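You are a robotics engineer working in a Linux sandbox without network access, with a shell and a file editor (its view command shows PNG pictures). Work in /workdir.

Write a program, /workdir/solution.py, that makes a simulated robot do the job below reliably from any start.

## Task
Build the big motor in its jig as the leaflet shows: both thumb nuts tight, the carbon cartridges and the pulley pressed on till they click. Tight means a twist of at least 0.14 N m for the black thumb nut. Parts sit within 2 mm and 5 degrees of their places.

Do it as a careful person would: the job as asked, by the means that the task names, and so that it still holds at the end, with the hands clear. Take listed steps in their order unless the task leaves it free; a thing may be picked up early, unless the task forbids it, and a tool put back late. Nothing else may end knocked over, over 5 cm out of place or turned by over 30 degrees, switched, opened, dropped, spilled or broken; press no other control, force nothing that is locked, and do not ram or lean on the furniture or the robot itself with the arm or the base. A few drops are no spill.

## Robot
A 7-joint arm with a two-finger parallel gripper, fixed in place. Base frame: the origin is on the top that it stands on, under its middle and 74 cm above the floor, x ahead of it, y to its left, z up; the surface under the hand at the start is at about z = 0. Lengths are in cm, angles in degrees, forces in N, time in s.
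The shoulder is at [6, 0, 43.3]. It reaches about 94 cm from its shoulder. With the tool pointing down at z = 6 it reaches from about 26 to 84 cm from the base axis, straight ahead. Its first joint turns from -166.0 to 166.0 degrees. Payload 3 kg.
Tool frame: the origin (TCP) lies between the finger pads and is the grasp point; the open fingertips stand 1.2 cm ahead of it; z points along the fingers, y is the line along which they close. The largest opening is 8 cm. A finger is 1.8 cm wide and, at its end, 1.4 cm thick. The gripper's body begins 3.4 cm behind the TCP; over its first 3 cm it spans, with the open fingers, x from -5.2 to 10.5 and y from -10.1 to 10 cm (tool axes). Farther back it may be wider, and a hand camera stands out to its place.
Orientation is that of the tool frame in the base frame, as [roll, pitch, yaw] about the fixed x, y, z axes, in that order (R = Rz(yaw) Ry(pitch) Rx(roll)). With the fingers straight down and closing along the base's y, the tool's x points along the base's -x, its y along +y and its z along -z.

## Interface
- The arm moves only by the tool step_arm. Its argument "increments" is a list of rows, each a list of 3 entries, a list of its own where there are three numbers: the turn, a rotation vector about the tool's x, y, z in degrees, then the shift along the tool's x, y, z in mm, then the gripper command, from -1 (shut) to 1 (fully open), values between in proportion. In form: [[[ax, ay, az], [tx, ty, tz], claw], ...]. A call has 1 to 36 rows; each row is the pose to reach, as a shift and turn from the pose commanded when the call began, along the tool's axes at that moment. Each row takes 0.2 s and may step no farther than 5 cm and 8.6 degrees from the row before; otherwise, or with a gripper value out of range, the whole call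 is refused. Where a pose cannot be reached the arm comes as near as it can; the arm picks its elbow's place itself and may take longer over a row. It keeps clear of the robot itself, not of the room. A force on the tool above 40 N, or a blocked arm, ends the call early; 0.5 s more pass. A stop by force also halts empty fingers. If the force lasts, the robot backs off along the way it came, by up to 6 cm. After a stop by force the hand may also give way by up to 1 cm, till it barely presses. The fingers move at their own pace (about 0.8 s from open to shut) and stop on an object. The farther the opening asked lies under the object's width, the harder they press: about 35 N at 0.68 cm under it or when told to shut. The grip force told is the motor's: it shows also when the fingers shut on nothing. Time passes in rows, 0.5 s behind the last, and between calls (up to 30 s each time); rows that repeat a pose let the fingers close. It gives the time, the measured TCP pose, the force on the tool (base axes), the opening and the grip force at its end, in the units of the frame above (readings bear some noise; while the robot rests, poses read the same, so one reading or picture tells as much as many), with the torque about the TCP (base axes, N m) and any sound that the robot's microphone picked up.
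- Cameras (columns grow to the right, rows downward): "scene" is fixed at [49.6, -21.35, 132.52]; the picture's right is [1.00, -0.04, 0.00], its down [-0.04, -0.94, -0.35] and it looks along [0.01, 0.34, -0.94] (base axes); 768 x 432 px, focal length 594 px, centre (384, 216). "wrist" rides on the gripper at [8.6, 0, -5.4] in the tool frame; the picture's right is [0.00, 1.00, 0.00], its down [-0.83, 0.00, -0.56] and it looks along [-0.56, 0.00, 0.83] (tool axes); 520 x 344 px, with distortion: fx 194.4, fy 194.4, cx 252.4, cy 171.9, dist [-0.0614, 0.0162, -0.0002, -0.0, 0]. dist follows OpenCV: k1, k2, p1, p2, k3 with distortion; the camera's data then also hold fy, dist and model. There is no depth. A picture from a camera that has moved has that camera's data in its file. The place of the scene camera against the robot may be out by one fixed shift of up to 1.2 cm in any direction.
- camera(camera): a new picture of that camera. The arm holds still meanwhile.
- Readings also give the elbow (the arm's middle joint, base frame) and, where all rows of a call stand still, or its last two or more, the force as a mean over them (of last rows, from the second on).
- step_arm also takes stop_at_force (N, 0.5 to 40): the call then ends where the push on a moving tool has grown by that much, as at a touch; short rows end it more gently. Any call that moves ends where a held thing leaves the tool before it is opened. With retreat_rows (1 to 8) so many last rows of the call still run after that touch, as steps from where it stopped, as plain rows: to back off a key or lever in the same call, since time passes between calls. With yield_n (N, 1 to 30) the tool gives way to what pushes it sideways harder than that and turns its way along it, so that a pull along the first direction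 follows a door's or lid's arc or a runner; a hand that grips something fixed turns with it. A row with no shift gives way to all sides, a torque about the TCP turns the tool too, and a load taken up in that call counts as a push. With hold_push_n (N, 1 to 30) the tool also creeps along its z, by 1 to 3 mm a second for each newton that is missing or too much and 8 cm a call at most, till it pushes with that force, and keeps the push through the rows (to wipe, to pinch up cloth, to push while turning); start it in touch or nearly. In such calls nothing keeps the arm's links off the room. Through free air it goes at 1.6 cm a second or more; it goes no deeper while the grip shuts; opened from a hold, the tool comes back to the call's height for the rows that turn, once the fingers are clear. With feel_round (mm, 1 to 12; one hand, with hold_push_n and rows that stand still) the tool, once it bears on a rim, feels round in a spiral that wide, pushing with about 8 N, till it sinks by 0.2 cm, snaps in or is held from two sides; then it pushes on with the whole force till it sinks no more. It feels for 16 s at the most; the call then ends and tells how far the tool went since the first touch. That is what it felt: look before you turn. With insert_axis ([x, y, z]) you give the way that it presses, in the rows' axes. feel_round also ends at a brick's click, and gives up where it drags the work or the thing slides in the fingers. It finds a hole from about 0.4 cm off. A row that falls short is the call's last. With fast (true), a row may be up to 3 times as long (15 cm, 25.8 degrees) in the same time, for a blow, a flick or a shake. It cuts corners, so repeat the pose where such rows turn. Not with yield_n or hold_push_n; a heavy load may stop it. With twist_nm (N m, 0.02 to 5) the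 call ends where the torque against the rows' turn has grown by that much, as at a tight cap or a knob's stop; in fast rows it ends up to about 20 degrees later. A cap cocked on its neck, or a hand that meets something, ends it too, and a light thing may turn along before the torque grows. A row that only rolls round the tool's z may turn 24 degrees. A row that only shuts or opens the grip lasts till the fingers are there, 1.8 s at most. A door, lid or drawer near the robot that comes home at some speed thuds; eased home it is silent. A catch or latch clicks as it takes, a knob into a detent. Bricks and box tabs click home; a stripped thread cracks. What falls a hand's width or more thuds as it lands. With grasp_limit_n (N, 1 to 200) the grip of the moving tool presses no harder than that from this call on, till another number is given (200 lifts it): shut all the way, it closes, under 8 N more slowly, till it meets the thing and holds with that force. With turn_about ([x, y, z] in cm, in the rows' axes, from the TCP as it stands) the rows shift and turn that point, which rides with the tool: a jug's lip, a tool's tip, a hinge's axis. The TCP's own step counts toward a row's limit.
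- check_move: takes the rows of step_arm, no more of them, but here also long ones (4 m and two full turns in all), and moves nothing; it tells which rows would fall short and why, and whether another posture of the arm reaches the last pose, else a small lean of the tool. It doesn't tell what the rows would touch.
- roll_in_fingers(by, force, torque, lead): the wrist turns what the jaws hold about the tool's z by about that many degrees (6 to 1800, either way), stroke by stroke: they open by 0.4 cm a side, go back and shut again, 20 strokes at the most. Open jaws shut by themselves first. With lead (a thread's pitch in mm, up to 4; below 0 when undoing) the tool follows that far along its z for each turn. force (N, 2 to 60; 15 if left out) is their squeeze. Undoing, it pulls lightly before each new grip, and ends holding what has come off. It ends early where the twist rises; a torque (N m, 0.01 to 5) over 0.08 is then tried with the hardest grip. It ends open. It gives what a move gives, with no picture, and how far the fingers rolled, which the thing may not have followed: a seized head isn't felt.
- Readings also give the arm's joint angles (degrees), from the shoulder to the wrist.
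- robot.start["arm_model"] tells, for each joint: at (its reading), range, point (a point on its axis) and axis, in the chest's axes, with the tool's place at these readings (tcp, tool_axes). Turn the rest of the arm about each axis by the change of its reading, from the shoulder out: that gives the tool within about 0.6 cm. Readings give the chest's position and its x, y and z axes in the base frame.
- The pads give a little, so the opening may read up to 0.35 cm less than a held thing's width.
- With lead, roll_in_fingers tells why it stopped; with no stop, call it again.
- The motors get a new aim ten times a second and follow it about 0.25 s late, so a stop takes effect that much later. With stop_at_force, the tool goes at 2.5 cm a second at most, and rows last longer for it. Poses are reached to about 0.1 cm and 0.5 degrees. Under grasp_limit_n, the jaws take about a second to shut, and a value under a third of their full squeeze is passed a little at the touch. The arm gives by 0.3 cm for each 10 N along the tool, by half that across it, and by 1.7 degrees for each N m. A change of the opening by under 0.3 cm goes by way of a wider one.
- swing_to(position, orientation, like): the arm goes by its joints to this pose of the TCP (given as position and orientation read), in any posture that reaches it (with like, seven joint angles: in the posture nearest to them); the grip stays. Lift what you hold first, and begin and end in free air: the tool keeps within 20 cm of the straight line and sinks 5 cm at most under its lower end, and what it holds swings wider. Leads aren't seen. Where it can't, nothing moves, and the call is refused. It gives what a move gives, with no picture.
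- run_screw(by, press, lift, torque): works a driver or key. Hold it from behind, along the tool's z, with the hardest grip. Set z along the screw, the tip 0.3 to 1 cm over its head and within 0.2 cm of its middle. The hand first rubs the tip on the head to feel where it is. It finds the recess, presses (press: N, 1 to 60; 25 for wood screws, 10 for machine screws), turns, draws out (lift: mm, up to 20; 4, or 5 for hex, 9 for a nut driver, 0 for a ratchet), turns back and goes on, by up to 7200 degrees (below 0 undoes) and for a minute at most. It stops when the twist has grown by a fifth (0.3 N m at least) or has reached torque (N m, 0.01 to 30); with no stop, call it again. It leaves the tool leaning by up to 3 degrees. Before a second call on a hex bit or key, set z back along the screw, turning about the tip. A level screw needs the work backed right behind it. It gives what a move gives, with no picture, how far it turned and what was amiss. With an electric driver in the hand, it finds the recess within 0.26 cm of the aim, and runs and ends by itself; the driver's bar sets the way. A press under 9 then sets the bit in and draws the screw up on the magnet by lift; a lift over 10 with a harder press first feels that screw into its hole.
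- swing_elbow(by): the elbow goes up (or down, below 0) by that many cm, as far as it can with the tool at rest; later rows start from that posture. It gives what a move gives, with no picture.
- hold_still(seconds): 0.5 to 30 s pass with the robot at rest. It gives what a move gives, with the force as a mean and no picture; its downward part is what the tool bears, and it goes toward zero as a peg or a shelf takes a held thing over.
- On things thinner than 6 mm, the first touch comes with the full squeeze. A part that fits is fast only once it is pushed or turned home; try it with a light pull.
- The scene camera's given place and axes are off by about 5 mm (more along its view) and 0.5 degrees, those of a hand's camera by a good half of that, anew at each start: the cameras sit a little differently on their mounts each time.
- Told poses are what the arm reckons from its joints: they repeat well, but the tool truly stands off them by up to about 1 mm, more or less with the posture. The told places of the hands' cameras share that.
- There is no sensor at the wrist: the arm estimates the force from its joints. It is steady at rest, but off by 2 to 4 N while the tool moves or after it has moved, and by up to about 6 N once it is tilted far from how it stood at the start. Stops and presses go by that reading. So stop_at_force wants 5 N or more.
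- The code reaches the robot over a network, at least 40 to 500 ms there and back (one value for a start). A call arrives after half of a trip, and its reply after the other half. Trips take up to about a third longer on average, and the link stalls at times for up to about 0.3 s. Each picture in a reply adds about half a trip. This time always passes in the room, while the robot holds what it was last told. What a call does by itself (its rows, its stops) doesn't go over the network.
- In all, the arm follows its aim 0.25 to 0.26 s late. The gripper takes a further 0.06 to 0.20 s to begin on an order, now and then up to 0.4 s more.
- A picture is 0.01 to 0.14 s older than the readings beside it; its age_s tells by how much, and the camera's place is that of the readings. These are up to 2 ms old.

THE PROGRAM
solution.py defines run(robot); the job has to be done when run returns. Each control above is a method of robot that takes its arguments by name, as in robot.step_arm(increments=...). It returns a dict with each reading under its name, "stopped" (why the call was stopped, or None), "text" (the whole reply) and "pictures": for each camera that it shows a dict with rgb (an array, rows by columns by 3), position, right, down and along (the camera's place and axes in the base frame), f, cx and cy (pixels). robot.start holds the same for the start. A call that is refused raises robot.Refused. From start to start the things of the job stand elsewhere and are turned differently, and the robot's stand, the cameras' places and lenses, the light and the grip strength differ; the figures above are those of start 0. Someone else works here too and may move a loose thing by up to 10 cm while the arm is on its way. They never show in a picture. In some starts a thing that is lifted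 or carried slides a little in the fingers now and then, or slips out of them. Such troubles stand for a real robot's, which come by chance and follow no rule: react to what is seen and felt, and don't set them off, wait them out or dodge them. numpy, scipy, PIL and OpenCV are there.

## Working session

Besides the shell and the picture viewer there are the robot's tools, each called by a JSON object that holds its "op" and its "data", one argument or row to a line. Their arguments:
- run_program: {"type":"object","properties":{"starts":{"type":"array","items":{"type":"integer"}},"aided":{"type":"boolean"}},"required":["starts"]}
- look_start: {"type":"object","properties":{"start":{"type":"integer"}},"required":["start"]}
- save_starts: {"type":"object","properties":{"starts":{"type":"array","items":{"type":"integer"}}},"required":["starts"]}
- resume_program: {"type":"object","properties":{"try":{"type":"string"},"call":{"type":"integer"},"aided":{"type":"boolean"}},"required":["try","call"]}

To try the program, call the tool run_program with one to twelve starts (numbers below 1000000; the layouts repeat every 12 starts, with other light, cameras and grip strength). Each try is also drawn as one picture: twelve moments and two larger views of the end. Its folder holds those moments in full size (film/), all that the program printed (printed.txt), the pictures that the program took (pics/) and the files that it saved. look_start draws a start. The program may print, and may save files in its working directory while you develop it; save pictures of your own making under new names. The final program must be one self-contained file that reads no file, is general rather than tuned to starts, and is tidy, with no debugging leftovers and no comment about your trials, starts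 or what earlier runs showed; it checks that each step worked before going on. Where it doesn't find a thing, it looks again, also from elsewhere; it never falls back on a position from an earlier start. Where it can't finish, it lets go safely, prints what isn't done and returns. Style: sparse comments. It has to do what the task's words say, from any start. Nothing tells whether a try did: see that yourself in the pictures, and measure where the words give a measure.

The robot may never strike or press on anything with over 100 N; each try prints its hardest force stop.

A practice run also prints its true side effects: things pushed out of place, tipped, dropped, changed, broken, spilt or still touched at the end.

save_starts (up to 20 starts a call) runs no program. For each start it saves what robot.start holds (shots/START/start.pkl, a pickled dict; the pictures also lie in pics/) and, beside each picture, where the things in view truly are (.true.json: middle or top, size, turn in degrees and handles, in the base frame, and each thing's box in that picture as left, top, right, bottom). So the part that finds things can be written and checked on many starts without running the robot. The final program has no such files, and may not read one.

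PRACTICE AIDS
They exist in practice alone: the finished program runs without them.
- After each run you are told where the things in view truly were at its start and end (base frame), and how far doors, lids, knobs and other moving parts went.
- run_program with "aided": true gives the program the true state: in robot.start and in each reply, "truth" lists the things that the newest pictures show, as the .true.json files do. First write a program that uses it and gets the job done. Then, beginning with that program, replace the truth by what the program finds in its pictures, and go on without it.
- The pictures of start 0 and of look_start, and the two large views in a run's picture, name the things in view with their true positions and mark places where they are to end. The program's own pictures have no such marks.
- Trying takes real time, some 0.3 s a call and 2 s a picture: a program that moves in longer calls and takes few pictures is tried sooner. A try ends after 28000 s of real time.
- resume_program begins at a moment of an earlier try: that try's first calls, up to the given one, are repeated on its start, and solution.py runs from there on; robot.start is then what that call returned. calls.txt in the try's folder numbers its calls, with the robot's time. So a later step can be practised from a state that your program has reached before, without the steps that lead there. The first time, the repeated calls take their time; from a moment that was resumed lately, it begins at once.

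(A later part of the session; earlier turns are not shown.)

```bash
cd /workdir; cat src/f_arm.py; sed -n 1,200p src/b_models.py | cut -c1-160
```

```text
# ---------------------------------------------------------------- the arm

DOWN = np.diag([-1., 1., -1.])
CEILING, SWING_HEIGHT = 14.8, 36.


def pointing(yaw, pitch=0.):
    """Tool axes, fingers down. The camera looks toward `yaw`; a positive pitch raises the camera's side."""
    return rot(Z * yaw) @ DOWN @ rot(Y * pitch)


def floats(v):
    return [float(k) for k in v]


class Trouble(Exception):
    pass


class Lost(Trouble):
    pass


class Kinematics:
    REST = np.array([0., 10., 0., 110., 0., 60., -45.])
    ELBOW = (30., 170.)

    def __init__(self, start):
        model, chest = start["arm_model"], np.array(start["chest position"])
        self.zero, self.range = np.array(model["at"]), np.array(model["range"])
        self.points, self.axes = np.array(model["point"]) + chest, unit(model["axis"])
        self.tool = Pose(model["tcp"] + chest, Rotation.from_euler("xyz", start["orientation"], True).as_matrix())
        self.shoulder, self.solved = self.points[1], {}
        self.longest, self.shortest = (norm(self.forward(np.r_[self.REST[:3], k, self.REST[4:]])[1][5] - self.shoulder)
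                                       for k in self.ELBOW)
        wrist = self.tool.local(self.points[5])
        self.wrist_back, self.wrist_side = -wrist[2], norm(wrist[:2])

    def forward(self, q):
        R, p, points, axes = np.eye(3), np.zeros(3), np.zeros((7, 3)), np.zeros((7, 3))
        for k in range(7):
            points[k], axes[k] = R @ self.points[k] + p, R @ self.axes[k]
            turn = rot(axes[k] * (q[k] - self.zero[k]))
            R, p = turn @ R, points[k] + turn @ (p - points[k])
        return Pose(p, R) @ self.tool, points, axes

    def slack(self, p, axis):
        """How much farther the arm could stretch or fold with the tool at p."""
        arm = p - self.wrist_back * axis - self.shoulder
        along = np.sum(arm * axis, -1)
        span = np.hypot(along, np.sqrt(np.sum(arm * arm, -1) - along ** 2) - self.wrist_side)
        return np.minimum(self.longest - span, span - self.shortest)

    def eased(self, pose):
        """The pose, leant just enough that the arm has slack."""
        side = unit(np.cross(Z, pose.p - self.shoulder)) * (1 if norm(pose.p - self.shoulder) < 60 else -1)
        leant = (pose.turned(side * k) for k in range(0, 50, 2))
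        return next((k for k in leant if self.slack(k.p, k.axis) > 0), pose)

    def polar(self, pose):
        """Azimuth and radius about the shoulder, height, lean, and the twist within the last joint's span."""
        out = pose.p - self.shoulder
        R = rot(Z * -heading(out)) @ pose.R
        lean = turn_onto(-Z, R[:, 2])
        twist = wrap(heading(-(lean.T @ R)[:, 0]) - 45) + 45
        return np.array([heading(out), norm(out[:2]), pose.p[2], *rotvec(lean)[:2], twist])

    def from_polar(self, v):
        turn = rot(Z * v[0])
        return Pose(self.shoulder * (1, 1, 0) + turn @ (v[1], 0, v[2]), turn @ rot((*v[3:5], 0)) @ pointing(v[5]))

    def solve(self, goal, margin=6.):
        key = (*np.round(goal.p), *np.round(goal.R[:, 1:] * 25).flat)
        if key not in self.solved:
            self.solved[key] = self.descend(goal, margin) if self.slack(goal.p, goal.axis) > 0 else None
        return self.solved[key]

    def descend(self, goal, margin):
        azimuth, *_, twist = self.polar(goal)
        q, ease = self.REST + [azimuth, 0, 0, 0, 0, 0, 45 - twist], np.array([1, 1, .5, 1, 1, 1, 1])
        lo, hi = self.range[:, 0] + margin, self.range[:, 1] - margin
        lo[3], hi[3] = self.ELBOW
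        for _ in range(30):
            q = np.clip(q, lo, hi)
            pose, points, axes = self.forward(q)
            error = np.r_[goal.p - pose.p, 20 * np.radians(rotvec(goal.R @ pose.R.T))]
            if norm(error) < .1:
                return q
            J = np.vstack([np.cross(axes, pose.p - points).T, 20 * axes.T]) * ease
            for _ in range(2):
                step = J.T @ np.linalg.solve(J @ J.T + (1 + .5 * norm(error)) * np.eye(6), error)
                J = J * ~(((q <= lo) & (step < 0)) | ((q >= hi) & (step > 0)))
            step = np.degrees(step) * ease
            if np.abs(step).max() < .02:
                break
            q = q + step * min(1, 25 / np.abs(step).max())
        return None


class Arm:
    def __init__(self, robot, room):
        self.robot, self.room, self.kinematics = robot, room, Kinematics(robot.start)
        self.clicks, self.in_hand, self.held_width = 0, None, 0.
        self.read(robot.start)
        self.aim, self.opening, self.squeeze = self.tool, self.width, 15.
        camera = robot.start["pictures"]["wrist"]
        axes = Rotation.from_matrix(np.column_stack([camera[k] for k in ("right", "down", "along")])).as_matrix()
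        self.lens = self.tool.inv() @ Pose(camera["position"], axes)

    def read(self, reply):
        self.reply = reply
        self.tool = Pose(reply["position"], Rotation.from_euler("xyz", reply["orientation"], True).as_matrix())
        self.width, self.force = reply["grip_width"], np.array(reply["wrist_force"])
        self.clicks += any(k in str(reply.get("heard")) for k in ("snap", "click"))
        return reply

    def row(self, pose):
        step = self.aim.inv() @ pose
        return [floats(rotvec(step.R)), floats(step.p * 10), float(np.clip(self.opening / 4 - 1, -1, 1))]

    def rows(self, poses, step=4., turn=8.):
        path, last = [], self.aim
        for pose in poses:
            far, round_ = last.gap(pose)
            rolls = far < 1e-3 and angle(last.axis, pose.axis) < .01
            n = max(1, int(np.ceil(max(far / step, round_ / (turn * (2.5 if rolls else 1))) - 1e-6)))
            path += [last.toward(pose, (k + 1) / n) for k in range(n)]
            last = pose
        return path

    def follow(self, poses, step=4., turn=8., hold=0, **options):
        """Go through the poses in rows; tells why the arm stopped short, or None."""
        path = self.rows(poses, step, turn) + [poses[-1]] * hold
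        for k in range(0, len(path), 36):
            rows, begin = path[k:k + 36], self.aim
            reply = self.read(self.robot.step_arm(increments=[self.row(p) for p in rows],
                                                  grasp_limit_n=self.squeeze, **options))
            short = "out of reach" in reply["text"] and "out of reach"
            self.aim, way = rows[-1], rows[-1].p - begin.p
            if "row's line" in reply["text"] and len(poses) == 1 and norm(way) > 1e-3:
                self.aim = begin.toward(rows[-1], (self.tool.p - begin.p) @ way / (way @ way))
            elif reply["stopped"] or short or "commanded pose" in reply["text"] or "hold_push_n" in options:
                self.aim = self.tool
            if self.room.held and not self.opening and (self.width < self.held_width / 2
                                                        or "left the" in str(reply["stopped"])):
                raise Trouble(f"the {self.room.held.kind.name} slipped out of the fingers")
            if reply["stopped"] or short:
                return reply["stopped"] or short
        return None

    def go(self, pose, **options):
        return self.follow([pose], **options)

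    def shift(self, by, **options):
        return self.go(self.aim.moved(by), **options)

    def fingers(self, opening, squeeze=None):
        self.opening, self.squeeze = opening, squeeze or self.squeeze
        self.go(self.aim, hold=0 if opening else 2)

    def feel(self, pose, force, step):
        """Go toward the pose until the push has grown by this force."""
        return self.go(pose, step=step, stop_at_force=force)

    def reach(self, pose):
        """Go to a pose near things, stopping at a touch."""
        for _ in range(2):
            self.go(pose, step=.5, stop_at_force=8, hold=1)
            if norm(self.tool.p - pose.p) < .3:
                return
            self.resync()
        raise Trouble("the hand met something on its way")

    def settle(self, pose):
        for _ in range(3):
            stop = self.go(pose, step=.5, hold=1, stop_at_force=12)
            error = self.tool.p - pose.p
            if stop or norm(error * (1, 1, .35)) < .04:
                return
            self.aim = self.aim.moved(.8 * error)

    def carry(self, pose, **options):
        stop = self.go(pose, **options)
        if stop:
            raise Trouble(f"the arm was stopped ({stop})")

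    def take(self, thing):
        self.room.held, self.in_hand, self.held_width = thing, self.tool.inv() @ thing.pose, self.width
        thing.misses = 0

    def load(self):
        return Thing(self.room.held.shape, self.tool @ self.in_hand)

    def let_go(self, opening):
        self.room.held = None
        self.fingers(opening)
        self.go(self.aim)

    def withdraw(self, ceiling=CEILING):
        """Rise clear of everything, and open the fingers if they are empty."""
        high = self.overhead(self.aim, ceiling)
        self.shift(Z * min(2.5, high.p[2] - self.aim.p[2]), step=1.)
        self.follow(self.shaft(self.aim, high) + [high])
        if not self.room.held:
            self.opening = 8.
        self.go(self.aim, hold=1)

    def look(self):
        picture = self.robot.camera(camera="wrist")["pictures"]["wrist"]
        return View(picture, self.tool, self.width, self.lens)

    def overhead(self, pose, ceiling=CEILING):
        """The pose, raised until the hand and what it holds are above everything."""
        corners = [finger_corners(8), BODY_CORNERS] + ([self.in_hand(self.room.held.shape.hull)]
                                                       if self.room.held else [])
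        raised = pose
        for _ in range(2):
            rise = max(0., ceiling - raised(np.vstack(corners))[:, 2].min())
            raised = self.kinematics.eased(Pose(raised.p + Z * rise, pose.R))
        return raised

    def shaft(self, low, high):
        """The way straight up between two poses, without them."""
        shares = np.arange(2, high.p[2] - low.p[2] - 1, 2) / max(high.p[2] - low.p[2], 1)
        path = [self.kinematics.eased(Pose(low.p + k * (high.p - low.p), low.R)) for k in shares]
        return path if low.gap(high)[1] > .1 else []

    def arch(self, begin, end):
        a, b = self.kinematics.polar(begin), self.kinematics.polar(end)
        sweep = np.radians(abs(b[0] - a[0])) * max(a[1], b[1])
        length, turn = np.hypot(sweep, norm(b[1:3] - a[1:3])), abs(b[0] - a[0] + b[5] - a[5]) + norm(b[3:5] - a[3:5])
        n = int(max(length / 4, turn / 7.5)) + 1
        bulge = min(max(0., 32 - (a[1] + b[1]) / 2), sweep / 2)
        return [self.kinematics.from_polar(a + s * (b - a) + np.eye(6)[1] * bulge * 4 * s * (1 - s))
                for s in np.arange(1, n + 1) / n]

    def leeway(self, path):
        middle = np.mean([k.p for k in path], 0)
        obstacles = Obstacles(self.room, middle, 20 + max(norm(k.p - middle) for k in path))
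        width, held = max(self.width, self.opening), self.room.held
        gaps = [min(obstacles.ground(k, width), *obstacles.gaps(k, width)) for k in path]
        if held:
            poses = [k @ self.in_hand for k in path]
            corners = [k(held.shape.hull) for k in poses]
            gaps = np.min([gaps, [obstacles.room_for(held.shape, k) for k in poses],
                           [(k[:, 2] - self.room.floor(k, 1)).min() for k in corners]], 0)
        return np.array(gaps)

    def route(self, goal):
        direct = [self.kinematics.eased(k) for k in self.arch(self.aim, goal)]
        if self.aim.gap(goal)[0] < 15 and self.leeway(self.rows(direct, 1, 4)).min() > 1.7:
            return direct
        for ceiling in (CEILING, CEILING + 6, CEILING + 14):
            begin, end = self.overhead(self.aim, ceiling), self.overhead(goal, ceiling)
            above = [self.overhead(k, ceiling) for k in self.arch(begin, end)]
            if self.leeway(above).min() > 1:
                break
        return (self.shaft(self.aim, begin) + [begin] * (begin.gap(self.aim)[0] > .05) + above
                + self.shaft(goal, end)[::-1] + [goal] * (end.gap(goal)[0] > 0))

    def travel(self, goal, exact=True):
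        for again in range(3):
            if again == 2 or self.wound() and (again or not self.room.held):
                self.unwind()
            stop = self.follow(self.route(goal), step=4.8, turn=8.4, hold=1)
            shift, turn = self.tool.gap(goal)
            if stop and stop != "out of reach":
                break
            if shift < .7 and turn < 3:
                return self.resync(.5)
            note('  short', shift, turn, tail(self.reply), self.reply['joint angles'])  #dev
            self.resync()
            if not exact and shift < 8:
                return self.go(self.aim, hold=1)
        raise Trouble(f"the arm didn't get there ({stop or 'it fell short'})")

    def wound(self):
        return bool((np.abs(self.reply["joint angles"])[[2, 4]] > (72, 115)).any())

    def unwind(self):
        """Rise high, at last in an arc about the shoulder, and swing the joints back into their usual posture."""
        kinematics, opening = self.kinematics, self.opening
        joints = np.array(self.reply["joint angles"])  #dev
        self.withdraw()
        self.opening = opening
        self.resync()
        side, path = unit(np.cross(self.tool.p - kinematics.shoulder, Z)), [self.tool]
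        while path[-1].p[2] < SWING_HEIGHT:
            path.append(path[-1].turned(4 * side, kinematics.shoulder))
        self.follow(path, hold=1)
        goal = kinematics.from_polar([kinematics.polar(self.tool)[0], 44, SWING_HEIGHT, 0, 0, 45])
        wound, usual = np.array(self.reply["joint angles"]), kinematics.descend(goal, 6)
        if self.tool.p[2] > SWING_HEIGHT - 6 and not self.swing(usual):
            for posture in np.linspace(wound, usual, 9)[1:]:
                self.swing(posture)
        note('  swung', joints, self.reply['joint angles'], self.tool.gap(goal), tail(self.reply))  #dev
        self.resync()

    def swing(self, posture):
        """Go to these joint angles, if that keeps the tool high; tells whether the arm went."""
        pose = self.kinematics.forward(posture)[0]
        if pose.p[2] > SWING_HEIGHT - 10:
            with contextlib.suppress(self.robot.Refused):
                angles = Rotation.from_matrix(pose.R).as_euler("xyz", True)
                self.read(self.robot.swing_to(position=floats(pose.p), orientation=floats(angles),
                                              like=floats(posture)))
                return True
        return False

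    def resync(self, share=1.):
        """Rows count from the commanded pose, which isn't told: in free air it is near the measured one."""
        self.aim = self.aim.toward(self.tool, share)

    def vantage(self, target, distance, yaw, pitch):
        """A free and reachable pose, as near to the wish as can be, from which the camera sees the target."""
        obstacles = Obstacles(self.room, target, 45)
        changes = itertools.product((0, 20, -20, 45, -45, 70, -70, 100, -100, 140, -140, 180),
                                    (0, 12, -15, -30, -45, -60), (0, 3, 6, 10))
        for turn, tip, back in sorted(changes, key=lambda k: abs(k[0]) / 25 + abs(k[1]) / 12 + k[2] / 3):
            R = pointing(yaw + turn, pitch + tip)
            pose = Pose(target - R @ (self.lens.p + (distance + back) * self.lens.axis), R)
            if (self.kinematics.slack(pose.p, pose.axis) > 3 and obstacles.ground(pose, 8) > 1.7
                    and min(obstacles.gaps(pose, 8, Z * np.arange(0, 10, 2)[:, None])) > 1.5
                    and not STAND.hides(target[None], pose(self.lens.p), .5)[0]
                    and self.kinematics.solve(pose) is not None and self.reaches(pose)):
                return pose
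        return None

    def reaches(self, pose):
        path = self.arch(self.aim, self.overhead(pose))
        rows = path[::-1][::max(4, len(path) // 8)][::-1] + [pose]
        return "fall short" not in self.robot.check_move(increments=[self.row(k) for k in rows])["text"]


# ---------------------------------------------------------------- the hand

FINGER = [Convex(block((-.9, .9), (0, 1.45), (-.6, 1.2))),
          Convex(block((-.95, .95), (.7, 1.5), (-.55,)) + block((-1.05, 1.05), (1.6, 2.65), (-2.3,))),
          Convex(block((-1.05, 1.05), (1., 2.65), (-2.2, -3.5)))]
PALM = Convex(block((-1.45, 1.45), (-9.2, 9.2), (-3.4,)) + block((-1.8, 1.8), (-10.1, 10.1), (-4.1,))
              + block((-2.2, 2.2), (-9.6, 9.6), (-9.6,)))
BODY = [PALM,
        Convex(block((-5.3, -2.9), (-1.62, 1.62), (-4.45, -9.))),
        Convex([(x, y, -d) for x, d in ((7.5, 6.3), (10.1, 4.8), (11.4, 6.9), (8.8, 8.4)) for y in (-1.3, 1.3)]),
        Convex([(x, y, -d) for x, d in ((2., 8.), (8., 6.4), (8.8, 8.4), (2., 9.6)) for y in (-.6, .6)]),
        Convex(block((-2.6, 2.6), (-9.6, 9.6), (-7.5, -9.6))),
        Convex(np.vstack([lifted(arc(r, n=8), z) for r, z in ((4.8, -9.5), (6.5, -13.), (6.5, -27.))]))]
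FINGER_CORNERS, BODY_CORNERS = (np.vstack([k.corners for k in pieces]) for pieces in (FINGER, BODY))


def finger_corners(width):
    one = FINGER_CORNERS + Y * width / 2
    return np.vstack([one, one * (1, -1, 1)])


def finger_distances(Q, width):
    Q = np.stack([Q[..., 0], np.abs(Q[..., 1]) - width / 2, Q[..., 2]], -1)
    return np.min([piece.distance(Q) for piece in FINGER], 0)


def body_distances(Q):
    return np.min([piece.distance(Q) for piece in BODY], 0)


def finger_distance(Q, width):
    return finger_distances(Q[(np.abs(Q[:, 0]) < 3) & (np.abs(Q[:, 2] + 1) < 4)], width).min(initial=2.)


def body_distance(Q):
    return body_distances(Q[Q[:, 2] < -1.4]).min(initial=2.)


# ---------------------------------------------------------------- the parts

UPRIGHT, SIDE, OVER = Y * 0, Y * 90, Y * 180


def hole(r, x=0., y=0.):
    return arc(r, 360, 0, 20, (x, y))


def sector(inner, outer, middle, half):
    return np.vstack([arc(outer, middle - half, middle + half, 14), arc(inner, middle + half, middle - half, 14)])


def turned(material, *corners, centre=(0, 0)):
    return Lathe([k if len(k) == 3 else (*k, material) for k in corners], centre)


def post(material, r, z0, z1, centre, bore=0., floor=0.):
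    top = [(bore, z1), (bore, floor), (0, floor)] if bore else [(0, z1)]
    return turned(material, (0, z0), (r, z0), (r, z1), *top, centre=centre)


class Hold:
    """The pads close along `closing` on a part that is `width` thick along the line from a to b."""

    def __init__(self, a, b, width, closing=Y, cost=0., bites=(.85, .45)):
        self.a, self.b = (np.array(k, float) if np.ndim(k) else k * Z for k in (a, b))
        self.width, self.closing, self.cost, self.bites = width, np.array(closing, float), cost, bites


def by_faces(radius, height):
    return Hold((-radius, 0, height / 2), (radius, 0, height / 2), height, Z, 2., (.85,))


class Kind:
    """`turns` equal looks per turn (0: round). `rests` are the ways it may lie, `stands` those it can be put in."""

    def __init__(self, name, shape, holds, rests, turns=0, reversible=False, squeeze=15., stands=(UPRIGHT,)):
        self.name, self.shape, self.holds, self.turns = name, shape, holds, turns
        self.reversible, self.squeeze = reversible, squeeze
        self.colours = [k for k in sorted(set(shape.materials))
                        if shape.areas[shape.materials == k].sum() > .22 * shape.areas.sum()]
        self.rests, self.stands = [rot(k) for k in (UPRIGHT, *rests)], [rot(k) for k in stands]
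        self.askew = [10, 18, 30][:2 * (shape.height < 1.2 * shape.radius) + (shape.height < .8 * shape.radius)]

    def resting(self, R, xy, floor):
        return Pose((*(xy - (R @ self.shape.middle)[:2]), floor - (self.shape.hull @ R[2]).min()), R)

    def lies(self, pose):
        """Whether the part is turned as it would be at rest on level ground."""
        ups = [k.R[2] for k in self.stances(pose, 360)]
        return any(angle(up, k[2]) < 2 if self.turns else abs(angle(up, Z) - angle(k[2], Z)) < 2
                   for up in ups for k in self.rests)

    def stances(self, pose, step=10, flips=True):
        """The poses in which the part fills the same space."""
        if not self.turns and abs(pose.axis[2]) < .97:
            side = unit(np.cross(Z, pose.axis))
            pose = Pose(pose.p, np.column_stack([np.cross(side, pose.axis), side, pose.axis]))
        poses = [pose] + [pose @ Pose(Z * self.shape.height, rot(Y * 180))] * (self.reversible and flips)
        return [k @ at(yaw=a) for k in poses for a in range(0, 360, 360 // self.turns if self.turns else step)]

    def nearest(self, pose, wish):
        """Of the poses in which the part fills the same space, the one most like the wish."""
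        poses = self.stances(pose, 360)
        if not self.turns:
            poses = [Pose(k.p, turn_onto(wish.axis, k.axis) @ wish.R) for k in poses]
        return min(poses, key=lambda k: k.gap(wish)[1])


def pole_kind(colour):
    holds = [Hold((*(1.82 * u), 0), (*(1.82 * u), 4.2), .77, (*u, 0), cost, ())
             for u, cost in zip(arc(1, 65, 115, 3), (1.5, 0, 1.5))]
    holds += [Hold((0, 1.28, 0), (0, 1.28, 4.2), 3.48, rot(Z * roll) @ X, 2.5, (.84, .72)) for roll in (-13.6, 13.6)]
    holds += [Hold((0, 1.28, 0), (0, 1.28, 4.2), 3.58, X, 1., (.8, .5, .26)),
              Hold((-.9, 1.9, 2.1), (.9, 1.9, 2.1), 4.2, Z, 2., (.75, .45, .2))]
    rests = [rotvec(rot(X * 90) @ rot(Z * roll)) for roll in (0, 105, 166.4, 193.6)]
    return Kind(colour + " pole piece", Shape(Prism(sector(1.69, 2.2, 90, 54.5), 0, 4.2, colour)), holds, rests,
                turns=1, reversible=True, squeeze=30., stands=[UPRIGHT, X * -90, X * 90])


BEARING = Kind("ball bearing", Shape(turned(
    "race", (.42, .1), (.52, 0), (.62, 0, "seal"), (.93, 0), (1.1, 0), (1.1, .7), (.93, .7, "seal"),
    (.62, .7), (.52, .7), (.42, .6))), [Hold(0, .7, 2.2), by_faces(1., .7)], [SIDE], reversible=True)
BLUE_POLE, RED_POLE = pole_kind("blue"), pole_kind("red")
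ARMATURE = Kind("armature", Shape(turned(
    "mirror", (0, 0), (.29, 0), (.4, .12), (.4, 2.3, "mixed"), (1.52, 2.3, "mixed"), (1.52, 5., "mixed"),
    (.7, 5., "mixed"), (.7, 5.45, "mixed"), (2.26, 5.45, "copper"), (2.26, 5.73, "copper"), (.88, 5.75, "black"),
    (.4, 5.76), (.4, 10.8), (.29, 10.92), (0, 10.92))),
    [Hold(6.6, 10.9, .8)], [Y * 77, Y * 110], squeeze=30., stands=[Y * 77])
SPACER = Kind("brass spacer", Shape(turned(
    "brass", (.44, 0), (.64, 0), (.64, 1.6), (.44, 1.6))),
    [Hold(0, 1.6, 1.28), by_faces(.64, 1.6)], [SIDE], reversible=True)
HOUSING = Kind("motor housing", Shape(turned("mirror", (2.45, 0), (2.65, 0), (2.65, 6), (2.45, 6)), step=.35),
               [Hold(0, 6, 5.3, bites=())], [SIDE], reversible=True, squeeze=25.)
PLATE = Kind("end plate", Shape(
    Prism(rectangle(8.6, 5.4), 0, 1, "steel",
          [hole(.31, 3.3), hole(.31, -3.3), hole(.35, 0, 2.04), hole(.35, 0, -2.04), hole(.68)]),
    turned("steel", (1.12, 1), (1.33, 1), (1.33, 1.4), (1.12, 1.4)), step=.35),
    [Hold(0, 1, 5.4, bites=()), Hold((-4.3, 0, .5), (4.3, 0, .5), 5.4, cost=3., bites=(.35,))],
    [OVER, SIDE, X * 90], turns=2, squeeze=33., stands=[UPRIGHT, SIDE])
NUT = Kind("thumb nut", Shape(turned(
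    "black", (.26, 0), (.65, 0), (.65, .4), (1.03, .4), (1.03, 1.4), (.26, 1.4))),
    [Hold(.4, 1.4, 2.05), by_faces(.65, 1.4)], [OVER, SIDE], stands=[UPRIGHT, SIDE])
CARTRIDGE = Kind("carbon cartridge", Shape(turned(
    "black", (0, 0), (.15, 0), (.28, .15), (.28, .5, "brass"), (.32, .5, "brass"), (.32, 1.6), (.58, 1.6), (.58, 2.75),
    (.52, 3), (.28, 3, "brass"), (0, 3)), step=.2),
    [Hold(2.1, 3, 1.2), by_faces(.4, 3)], [Y * 78, SIDE, OVER], squeeze=30., stands=[Y * 78, Y * 135])
IMPELLER = Kind("impeller", Shape(
    turned("white", (.4, 0), (.68, 0), (.68, .92), (2.14, .92), (2.14, 1.07, "ribbed"),
           (.72, 1.07), (.72, 1.8), (.4, 1.8)),
    filled=turned("white", (.42, 1), (2.15, 1), (2.15, 1.8), (.42, 1.8))),
    [Hold(.9, 1.8, 4.25)], [OVER, Y * 32, SIDE], stands=[UPRIGHT, SIDE])
PULLEY = Kind("pulley", Shape(turned(
    "brass", (0, .9), (.42, .9), (.42, 0), (1.2, 0), (1.2, .3), (.95, .7), (1.2, 1.1), (1.2, 1.4), (0, 1.4))),
    [Hold(0, 1.4, 2.4), by_faces(1.1, 1.4)], [OVER, SIDE], squeeze=30., stands=[UPRIGHT, SIDE])
KIT = {BEARING: 2, BLUE_POLE: 1, RED_POLE: 1, ARMATURE: 1, SPACER: 1, HOUSING: 1, PLATE: 1, NUT: 2, CARTRIDGE: 2,
       IMPELLER: 1, PULLEY: 1}


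# ---------------------------------------------------------------- the jig, about the motor's axis at table level

BOARD_TOP, ROD_X, ROD_TOP = 1.8, 3.3, 10.6
BOARD = Convex(block((-36, 36), (-9, 23), (-1, BOARD_TOP)))
PLANK = Shape(Prism(rectangle(72, 32, (0, 7)), 0, BOARD_TOP, "wood"), step=2.)
LEAFLET = Convex(block((-33, 20), (24.5, 48), (0,)) + block((-33, 20), (39.3, 48), (27,)))
RAGS = [Convex(block((42, 64), (-10, 30), (0, 2)) + block((45, 64), (-8, 30), (5,))),
        Convex(block((20, 44), (26, 48), (0, 2)) + block((20, 44), (29, 48), (5,)))]
WORKSPACE = Convex(block((-48, 44), (-30, 28), (-1, 20)))
LABEL = Convex(block((-35.8, -25), (20.5, 23), (0, BOARD_TOP)))
STAND = Convex(block((-21, 14.6), (-12.6, 22.6), (6.8, 10.2)))
PEDESTAL = Convex(np.vstack([lifted(arc(12, n=16), z) for z in (0, 6.8)]))
SLOTS = [sector(1.61, 2.24, a, 58) for a in (90, 270)]
BELL = Shape(
    Prism(rectangle(8.4, 5.6), BOARD_TOP, 2.4, "steel", [hole(.63)]),
    Prism(rectangle(4, .13, (0, 2.735)), 2.35, 2.42, "red"), Prism(rectangle(4, .13, (0, -2.735)), 2.35, 2.42, "blue"),
    Prism(arc(2.4, n=48), 2.4, 3.3, "steel", [k[::-1] for k in SLOTS] + [arc(1.24, 360, 0, 36)]),
    Prism(SLOTS[0], 2.8, 2.9, "red"), Prism(SLOTS[1], 2.8, 2.9, "blue"),
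    turned("steel", (.43, BOARD_TOP), (1.39, BOARD_TOP), (1.39, 3.2), (1.15, 3.2), (1.15, 2.95), (.43, 2.95)),
    *[turned("steel", (0, 2.4), (.21, 2.4), (.21, 9.3), (.25, 9.3), (.25, 10.5), (.15, ROD_TOP), (0, ROD_TOP),
             centre=(x, 0)) for x in (-ROD_X, ROD_X)], step=.3)
PEGS, CUP, SOCKETS = [(-12.5, -4.5), (12.5, -4.5)], (-13.5, 3.), [(18.6, -4.5), (23.6, -4.5)]
PEG_SHOULDER = 2.6
FIXTURES = [(Shape(body), at(*xy)) for body, places in (
    (Prism(rectangle(10.7, 7.8), BOARD_TOP, 2.6, "wood", [rectangle(8.6, 5.8)[::-1]]), [(0, 0)]),
    (turned("steel", (0, BOARD_TOP), (.5, BOARD_TOP), (.5, 2.6), (.33, 2.6), (.33, 3.25), (0, 3.25)), PEGS),
    (post("wood", 2., BOARD_TOP, 5.2, (0, 0), 1.55, BOARD_TOP + .1), [CUP]),
    (Prism(rectangle(.8, 6), BOARD_TOP, 3., "wood"), [(13, 4), (18, 4)]),
    (post("wood", .85, BOARD_TOP, 3.6, (0, 0), .35, BOARD_TOP + .1), SOCKETS),
    (post("steel", .35, BOARD_TOP, 2.6, (0, 0)), [(-28.5, 4), (28.5, 4)])) for xy in places]
```

```bash
cd /workdir; for k in 0 1 2 3 4 5 6 7 8 9 14; do echo -n "STEP $k: "; for d in runs/033_* runs/027_*; do awk -v k=$k '$1=="STEP"{s=$2} s==k && $1=="verify"{gsub(/\[[^]]*\]/,""); printf "%s/%s ", $3, $2}' $d/log.txt; done; echo; done; grep -n "verify" runs/033_start101/log.txt | cut -c1-170
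```

```text
STEP 0: 0.70/96 0.56/101 0.51/103 0.51/108 0.49/104 0.57/106 0.61/109 0.53/108 0.68/95 0.62/102 0.57/96 0.60/97 0.53/110 0.57/102 0.61/96 0.53/109 0.58/96 0.60/108 0.66/106 0.47/108 0.57/106 0.66/96 0.66/107 0.58/95 
STEP 1: 0.75/122 0.76/109 0.65/103 0.72/103 0.76/120 0.77/103 0.69/114 0.73/106 0.63/84 0.74/107 0.59/95 0.64/119 0.66/101 0.68/104 0.71/109 0.66/110 0.67/115 0.76/116 0.74/116 0.67/105 0.69/108 0.75/105 0.76/104 0.64/105 
STEP 2: 0.70/110 0.70/113 0.68/103 0.54/91 0.68/114 0.68/104 0.65/114 0.68/98 0.67/112 0.23/115 0.52/113 0.75/108 0.72/115 0.63/109 0.64/109 0.76/108 0.67/109 0.71/111 0.71/113 0.73/109 0.59/87 0.69/104 0.66/114 0.65/107 0.66/114 
STEP 3: 0.74/198 0.72/162 0.72/191 0.73/186 0.66/201 0.75/191 0.76/196 0.78/177 0.79/196 0.75/195 0.76/203 0.77/203 0.73/199 0.73/188 0.78/204 0.76/199 0.77/199 0.81/185 0.77/202 0.76/189 0.70/195 0.76/196 0.75/197 0.82/180 
STEP 4: 0.61/48 0.53/46 0.29/50 0.65/45 0.27/50 0.65/43 0.49/44 0.44/49 0.58/52 0.42/49 0.60/47 0.53/51 0.55/53 0.57/51 0.44/46 0.53/47 0.52/52 0.52/50 0.54/50 0.55/46 0.49/50 0.41/49 0.33/46 0.62/56 0.43/48 0.55/46 0.59/49 
STEP 5: 0.71/173 0.29/199 0.40/219 0.56/173 0.53/172 0.72/209 0.72/173 0.80/177 0.66/173 0.79/175 0.71/176 0.82/168 0.79/180 0.66/213 0.72/171 0.72/169 0.68/179 0.75/202 0.80/175 0.73/181 0.58/205 0.77/206 0.72/176 0.80/175 0.73/177 
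STEP 6: 0.78/365 0.67/347 0.67/346 0.72/356 0.68/350 0.75/351 0.72/344 0.79/350 0.75/354 0.73/360 0.74/386 0.71/359 0.71/343 0.74/359 0.67/378 0.76/359 0.76/379 0.76/352 0.69/341 0.77/346 0.73/359 0.76/353 0.73/358 
STEP 7: 0.60/107 0.50/97 0.54/99 0.56/106 0.61/99 0.56/106 0.65/101 0.55/104 0.73/107 0.57/108 0.60/108 0.50/108 0.49/96 0.67/104 0.49/104 0.56/105 0.59/104 0.65/102 0.46/103 0.63/104 0.59/105 0.67/104 0.59/103 
STEP 8: 0.58/77 0.53/70 0.64/72 0.58/77 0.62/73 0.60/77 0.62/71 0.55/75 0.56/77 0.57/77 0.57/78 0.55/77 0.64/71 0.56/77 0.59/77 0.59/78 0.63/77 0.56/77 0.60/73 0.55/75 0.62/77 0.58/77 0.55/71 
STEP 9: 0.60/77 0.66/71 0.68/73 0.59/77 0.69/73 0.67/87 0.67/73 0.61/75 0.64/77 0.69/87 0.66/84 0.59/78 0.69/73 0.68/86 0.65/84 0.52/87 0.65/75 0.63/77 0.71/73 0.59/75 0.64/77 0.66/85 0.64/77 
STEP 14: 0.62/167 0.48/163 0.59/158 0.63/163 0.51/162 0.75/153 0.53/161 0.62/159 0.68/162 0.58/165 0.51/181 0.58/167 0.60/158 0.60/166 0.51/175 0.56/168 0.56/172 0.56/167 0.61/160 0.54/164 0.48/167 0.71/155 0.51/169 
35: verify 101 [0.01 0.01 0.02] 0.56 [-0.04 -0.04 0.29] 0.55 [0.01 0.00 0.83] 0.39 q [0.00 0.00] #23
53: verify 109 [0.00 0.03 0.05] 0.76 [-0.05 0.03 0.26] 0.75 [-0.02 0.03 0.77] 0.53 q [0.55 0.61] #29
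72: verify 113 [-0.02 -0.05 0.06] 0.70 [-0.09 -0.03 0.26] 0.73 [-0.08 -0.04 0.66] 0.54 q [0.57 0.64] #35
108: verify 162 [-0.01 -0.04 0.00] 0.72 [-0.02 -0.04 0.23] 0.70 [-0.07 -0.09 0.69] 0.55 q [0.10 0.89] #58
122: verify 46 [-0.02 0.04 0.01] 0.53 [0.01 -0.01 0.38] 0.50 [0.02 -0.01 0.83] 0.43 q [0.46 0.28] #63
137: verify 199 [-0.00 0.01 0.07] 0.29 [0.13 0.04 0.37] 0.33 [0.02 0.01 0.83] 0.36 q [0.06 0.18] #69
138: verify 219 [-0.02 -0.01 0.05] 0.40 [-0.00 -0.05 0.37] 0.38 [0.03 -0.09 0.85] 0.38 q [0.11 0.17] #70
```

```bash
cd /workdir; cat src/g_plan.py; sed -n 295,323p src/h_build.py
```

```text
# ---------------------------------------------------------------- choosing grasps

class Grasp:
    """`pose` is the tool in the part's frame; `overlap` is the length of the line of contact."""

    def __init__(self, pose, hold, overlap, cost=0.):
        self.pose, self.hold, self.overlap = pose, hold, overlap
        self.cost = cost + hold.cost + 3 * max(0., 1.1 - overlap) + .3 * (1.8 - min(overlap, 1.8))


@functools.cache
def grasps(kind):
    """Grips along each hold at every pitch: through the pad's middle, or biting only so far past the line."""
    found = []
    for hold in kind.holds:
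        length, along, line = norm(hold.b - hold.a), unit(hold.b - hold.a), spaced(hold.a, hold.b, .04)
        depths = [k for k in (-.4, -.3, -.2, -.1, .05, .2, .35, .5, .7, 1., 1.4, 1.9, 2.5, 3.2)
                  if k <= length / 2 + .01]
        for closing, pitch in itertools.product([hold.closing, -hold.closing][:1 + bool(kind.turns)], range(0, 360, 6)):
            axis = rot(closing * pitch) @ -along
            R = np.column_stack([np.cross(closing, axis), closing, axis])
            across = unit(axis - (axis @ along) * along)
            full = .7 * (axis @ across) + .9 * abs(R[:, 0] @ across)
            for bite in [full] + [k for k in hold.bites if k < full and axis @ across > .5]:
                for s in depths + [length - k for k in depths] if bite == full else np.arange(-.4, length + .5, .3):
                    pose = Pose(hold.a + s * along - .5 * axis - (full - bite) * across, R)
                    Q = pose.local(line)
                    overlap = length * np.mean((np.abs(Q[:, 0]) < .85) & (Q[:, 2] > -.55) & (Q[:, 2] < 1.2))
                    if overlap > (.27 if pitch % 180 == 0 else .45):
                        found.append(Grasp(pose, hold, overlap, 2 * (full - bite)))
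    return found


class Stance:
    """A part's pose with the hand on it: how wide the fingers open and which way the hand comes and goes."""

    def __init__(self, pose, grasp, opening, way, cost):
        self.pose, self.grasp, self.opening, self.way, self.cost = pose, grasp, opening, way, cost

    @property
    def tool(self):
        return self.pose @ self.grasp.pose


class Site:
    """The ways in which the hand could be on a part that stands in one of these poses."""
    SWEEP = np.array([.5, 1.1, 1.8, 2.7, 3.8, 5., 6.5, 8.5])[:, None]

    def __init__(self, arm, thing, poses, lean=66., twists=(-105, 195), plays=(1., .6), upward=False):
        self.arm, self.thing, self.poses = arm, thing, poses
        self.lean, self.twists, self.plays, self.upward = lean, twists, plays, upward
        self.obstacles = Obstacles(arm.room, poses[0](thing.shape.middle), without=[thing])
        self.rated, self.culprits = {}, {}

    def choices(self):
        """The grasps that aren't ruled out at once, with their bounds."""
        choices = grasps(self.thing.kind)
        bounds = self.bounds(choices)
        keep = np.flatnonzero(np.isfinite(bounds).any(1))
        return [choices[k] for k in keep], bounds[keep]

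    def bounds(self, choices):
        """A quick lower bound on the cost of each grasp in each pose."""
        if len(choices) > 100:
            return np.vstack([self.bounds(choices[k:k + 100]) for k in range(0, len(choices), 100)])
        kinematics = self.arm.kinematics
        R = np.einsum("sij,gjk->gsik", [k.R for k in self.poses], [g.pose.R for g in choices])
        p = np.stack([k([g.pose.p for g in choices]) for k in self.poses], 1)
        lean, out = np.degrees(np.arccos(np.clip(-R[..., 2, 2], -1, 1))), p - kinematics.shoulder
        twist = wrap(np.degrees(np.arctan2(R[..., 1, 1], R[..., 0, 1])
                                - np.arctan2(out[..., 1], out[..., 0])) - 135) + 45
        slack = np.minimum(kinematics.slack(p, R[..., 2]), kinematics.slack(p + 4 * Z, R[..., 2]))
        fine = ((lean <= self.lean) & (np.abs(R[..., 2, 1]) < .45) & (slack > .1)
                & (twist > self.twists[0]) & (twist < self.twists[1]))
        corners = p[fine][:, None] + np.einsum("nij,cj->nci", R[fine],
                                               np.vstack([finger_corners(2), BODY_CORNERS[:48]]))
        fine[fine] = (corners[..., 2] - self.arm.room.floor(corners, -1.5)).min(1) > .02
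        cost = (lean / 25 + (lean / 30) ** 2 + 8 * R[..., 2, 1] ** 2 + ((twist - 45) / 170) ** 2
                + .4 * (1.5 - slack).clip(0))
        return np.where(fine, cost, np.inf)

    def ways(self, pose, tool):
        """The directions in which the part can leave, each with its cost."""
        ways = [(Z, 0.)]
        if not self.upward and tool.axis[2] > -.97:
            ways += [(-tool.axis, .3), (unit(unit(tool.axis * (-1, -1, 0)) + .1 * Z), 2.)]
        P = pose(self.thing.shape.hull)
        swept = [(P + (self.SWEEP * way)[:, None]).reshape(-1, 3) for way, _ in ways]
        return [k for k, P in zip(ways, swept) if STAND.distance(P).min() > .15]

    def blindness(self, pose, tool):
        """A cost for things that would hide a small part from the camera."""
        shape, cost = self.thing.shape, 0.
        cloud = self.obstacles.cloud - pose(shape.middle)
        for rise in (0, 3) if shape.radius < 2 else ():
            ray = unit(tool(self.arm.lens.p) + Z * rise - pose(shape.middle))
            ahead = cloud[cloud @ ray > 1.5]
            cost += 1.5 * (1 - np.linalg.norm(np.cross(ahead, ray), axis=1).min(initial=1.))
        return cost

    def leverage(self, pose, tool):
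        """A cost for a grip about which a push from below would swing the part."""
        return 2 * max(0., abs(np.cross(tool.R[:, 1], Z) @ (tool(Z * .5) - pose(self.thing.shape.middle))) - .8)

    def rate(self, pose, grasp, base):
        tool, best = pose @ grasp.pose, None
        own = grasp.pose.local(self.thing.shape.cloud)
        if self.obstacles.gaps(tool, grasp.hold.width)[0] < .07:
            return None
        base += self.blindness(pose, tool) + self.upward * self.leverage(pose, tool)
        for extra, play in enumerate(self.plays):
            opening = min(8., grasp.hold.width + play)
            ground = self.obstacles.ground(tool, opening)
            tips, body = self.obstacles.gaps(tool, opening)
            if ground < .02 or body < .2:
                return None
            if tips < .07:
                continue
            for way, toll in self.ways(pose, tool):
                Q = (own - (self.SWEEP * way @ tool.R)[:, None]).reshape(-1, 3)
                swept = self.obstacles.gaps(tool, opening, self.SWEEP * way)
                near, bulk = min(tips, swept[0]), min(body, swept[1], body_distance(Q))
                cost = (base + .5 * extra + toll + 4 * max(0., .5 - near) + 2.5 * max(0., 1 - bulk)
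                        + 4 * max(0., .25 - ground))
                if near > .07 and bulk > .2 and finger_distance(Q, opening) > .1 and (not best or cost < best.cost):
                    best = Stance(pose, grasp, opening, way, cost)
            if best and best.cost < base + .5:
                break
        return best

    def blame(self, tool, width):
        """Remember the points nearest to the hand, which are likely to be in the way of other grasps too."""
        Q = tool.local(self.obstacles.cloud)
        for distances in (finger_distances(Q, width), finger_distances(Q, width + self.plays[-1]), body_distances(Q)):
            if distances.min(initial=1) < .8:
                self.culprits[distances.argmin()] = [k.local(self.obstacles.cloud[distances.argmin()])
                                                     for k in self.poses]

    def raised(self, grasp, bounds):
        """The bounds, with what the remembered points add to them."""
        rows = np.flatnonzero(np.isfinite(bounds))
        if not self.culprits or not len(rows):
            return bounds
        Q, bounds = grasp.pose.local(np.array(list(self.culprits.values()))[:, rows]), bounds.copy()
        shut, *tips = (finger_distances(Q, grasp.hold.width + play).min(0) for play in (0, *self.plays))
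        tips, body = np.max(tips, 0), body_distances(Q).min(0)
        bounds[rows] += np.where((np.minimum(shut, tips) < .07) | (body < .2), np.inf,
                                 4 * (.5 - tips).clip(0) + 2.5 * (1 - body).clip(0))
        return bounds

    def best(self, grasp, bases, limit):
        best, bounds = None, self.raised(grasp, np.where(bases < limit, bases, np.inf))
        while bounds.min() < limit:
            k = bounds.argmin()
            if (grasp, k) not in self.rated:
                self.rated[grasp, k] = self.rate(self.poses[k], grasp, bases[k])
            stance, bound, bounds[k] = self.rated[grasp, k], bounds[k], np.inf
            if stance and stance.cost < limit and self.arm.kinematics.solve(stance.tool) is not None:
                best, limit = stance, stance.cost - .2
            if not stance or stance.cost > bound + .3:
                self.blame(self.poses[k] @ grasp.pose, grasp.hold.width)
                bounds = self.raised(grasp, np.where(bounds < limit, bases, np.inf))
        return best

    def stance(self, grasp, limit=25.):
        return self.best(grasp, self.bounds([grasp])[0], limit)


def choose(here, there, limit=25., patience=1200):
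    """The best grasp that works at both sites, as a pair of stances."""
    choices, first = here.choices
    if not choices:
        return None
    second, best = there.bounds(choices), None
    least, patience = np.array([g.cost for g in choices]) + first.min(1) + second.min(1), patience + len(here.rated)
    for k in np.argsort(least):
        if least[k] >= limit or len(here.rated) + len(there.rated) > patience:
            break
        grasp = choices[k]
        ending = there.raised(grasp, second[k]).min()
        if (grasp.cost + first[k].min() + ending >= limit
                or body_distance(grasp.pose.local(here.thing.shape.cloud)) < .2):
            continue
        begin = here.best(grasp, first[k], limit - grasp.cost - ending)
        end = begin and there.best(grasp, second[k], limit - grasp.cost - begin.cost)
        if end:
            best, limit = (begin, end), .85 * (grasp.cost + begin.cost + end.cost) - .2
    return best


def upright_hand(arm, point, width, thing):
    """The hand pointing down at this point with room round it, turned as little from its present yaw as can be."""
    obstacles, yaw = Obstacles(arm.room, point, without=[thing]), heading(arm.aim.R[:, 1]) - 90

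    def cost(turn):
        tool = Pose(point, pointing(yaw + turn))
        tips, body = obstacles.gaps(tool, width, np.vstack([Z * 0, Site.SWEEP * Z]))
        twist = arm.kinematics.polar(tool)[5]
        return abs(turn) / 90 + 20 * max(0., .2 - tips) + 10 * max(0., .4 - body) + .2 * max(0., abs(twist - 45) - 145)

    return Pose(point, pointing(yaw + min(range(-180, 180, 5), key=cost)))


def appeal(arm, thing, P):
    """How much room the part would have at these places, and how good they are with the arm's reach counted in."""
    cloud = thinned(Obstacles(arm.room, arm.room.jig.p, 60, [thing]).cloud, 1.)
    room = np.array([(np.hypot(*(cloud - p)[:, :2].T) - .3 * cloud[:, 2].clip(0, 12)).min()
                     for p in P]) - thing.shape.radius
    reach = np.abs(np.hypot(*(P - arm.kinematics.shoulder)[:, :2].T) - 48)
    return room, room.clip(None, 7) - .3 * (reach - 7).clip(0) - .03 * np.hypot(*(P - thing.middle)[:, :2].T)


def free_spots(arm, thing, count=3):
    """Level places with room round them and in easy reach, the best first."""
    room, radius, spots = arm.room, thing.shape.radius, []
    P = room.jig(lifted(np.mgrid[-30:31:1.5, -18:19:1.5].reshape(2, -1).T, 0))
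    P = P[room.floor(P, radius + 1.5) == room.floor(P, -radius - .7)]
    clear, merit = appeal(arm, thing, P)
    for p in P[np.argsort(-merit)][clear[np.argsort(-merit)] > 1]:
        if len(spots) < count and all(norm(p - k) > 8 for k in spots):
            spots.append(p)
    return spots


def fingertip_poses(arm, point, obstacles):
    """Poses in which the shut fingers come down on this point with the hand clear, the most upright first."""
    for pitch in (0, 20, -20, 40, -40):
        found = []
        for R in (pointing(yaw, pitch) for yaw in range(0, 360, 10)):
            tool = Pose(point - R @ (-.9 * np.sign(pitch), 0, 1.2), R)
            gap = min(*obstacles.gaps(tool, 0., np.vstack([Z * 0, Site.SWEEP * Z])), obstacles.ground(tool, 0.))
            if (gap > .25 and arm.kinematics.slack(tool.p, tool.axis) > 1
                    and abs(arm.kinematics.polar(tool)[5] - 45) < 150):
                found.append((gap, tool))
        yield from (tool for _, tool in sorted(found, key=lambda k: -k[0])[:3])


def way_out(arm, thing):
    """A pose for the shut fingers on top of a part in a tight place, and the shift that draws it out; or None."""
    room, obstacles, cloud = arm.room, Obstacles(arm.room, thing.middle, without=[thing]), thing.pose(thing.shape.cloud)
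    top = cloud[np.argmax(cloud[:, 2] - .5 * np.hypot(*(cloud - thing.middle)[:, :2].T))]
    least, level = min(obstacles.room_for(thing.shape, thing.pose), .25) - .15, room.floor(thing.middle)

    def free(shift):
        tips, body = obstacles.gaps(tool.moved(shift), 0.)
        return (obstacles.room_for(thing.shape, thing.pose.moved(shift)) > least and tips > .1 and body > .2
                and room.floor(cloud + shift, -.15).max() == level == room.floor(thing.middle + shift))

    for tool in fingertip_poses(arm, top, obstacles):
        shifts = [k for way in lifted(arc(1), 0)
                  for k in list(itertools.takewhile(free, way * np.arange(0, 6.1, .5)[:, None]))[4:]]
        if shifts:
            P = thing.middle + shifts
            ledge = BOARD.distance(room.jig.local(P) * (1, 1, 0)).clip(0, thing.shape.radius + 2)
            return tool, shifts[np.argmax(appeal(arm, thing, P)[1] + ledge)]
    return None


def stages(arm, thing, rest):
    """Sites at which the part could be put down in this rest. A squat part may be let go a little askew."""
    kind, spots, play = thing.kind, free_spots(arm, thing), .2 * (rest[2, 2] < .9)
    for tilts in [(0,)] + [(k, -k) for k in kind.askew]:
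        for spot in np.roll(spots, -(thing.moves // 2), 0):
            turns = [rot(Z * yaw) @ rot(Y * tilt) @ rest for tilt in tilts for yaw in range(0, 360, 15)]
            yield Site(arm, thing, [kind.resting(R, spot[:2], arm.room.floor(spot) + play) for R in turns],
                       plays=(1.2,))
        anchored(self.jig, self.arm)  #dev
        return view

    def follow_shaft(self, view):
        """Until the upper bearing is in, the shaft can lean a little."""
        for shaft in [k for k in self.room.parts if k.fitted and k.kind is ARMATURE]:
            pose, tip = self.jig @ self.room.jig.inv() @ shaft.pose, Z * shaft.shape.height
            others = self.room.before(shaft)(view) + [self.arm.load()]
            seen = refine(shaft.shape, pose, [view], [.04, .04, .03, .5, .5, .1], others=lambda _: others)
            self.offset = (seen(tip) - pose(tip)) * (1, 1, 0)
            note(' shaft', self.offset)  #dev

    def adapt(self):
        """Choose the hand's pose anew if the part has shifted in it."""
        grasp = Grasp(self.arm.in_hand.inv(), self.stance.grasp.hold, self.stance.grasp.overlap)
        shift, turn = grasp.pose.gap(self.stance.grasp.pose)
        if shift > .35 or turn > 5:
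            self.site.lean = 70
            self.stance = self.site.stance(grasp)
            if not self.stance:
                raise Trouble(f"the {self.step.kind.name} has slid in the fingers")
            return True
        return False

    def align(self):
        arm, entry = self.arm, self.step.entry
        top = max(k.pose(k.shape.hull)[:, 2].max() for k in self.room.things() if k.fitted or k.shape is BELL)
        clear = max(top + .9 - self.goal.p[2], entry + .8)
        if not self.entered:
```

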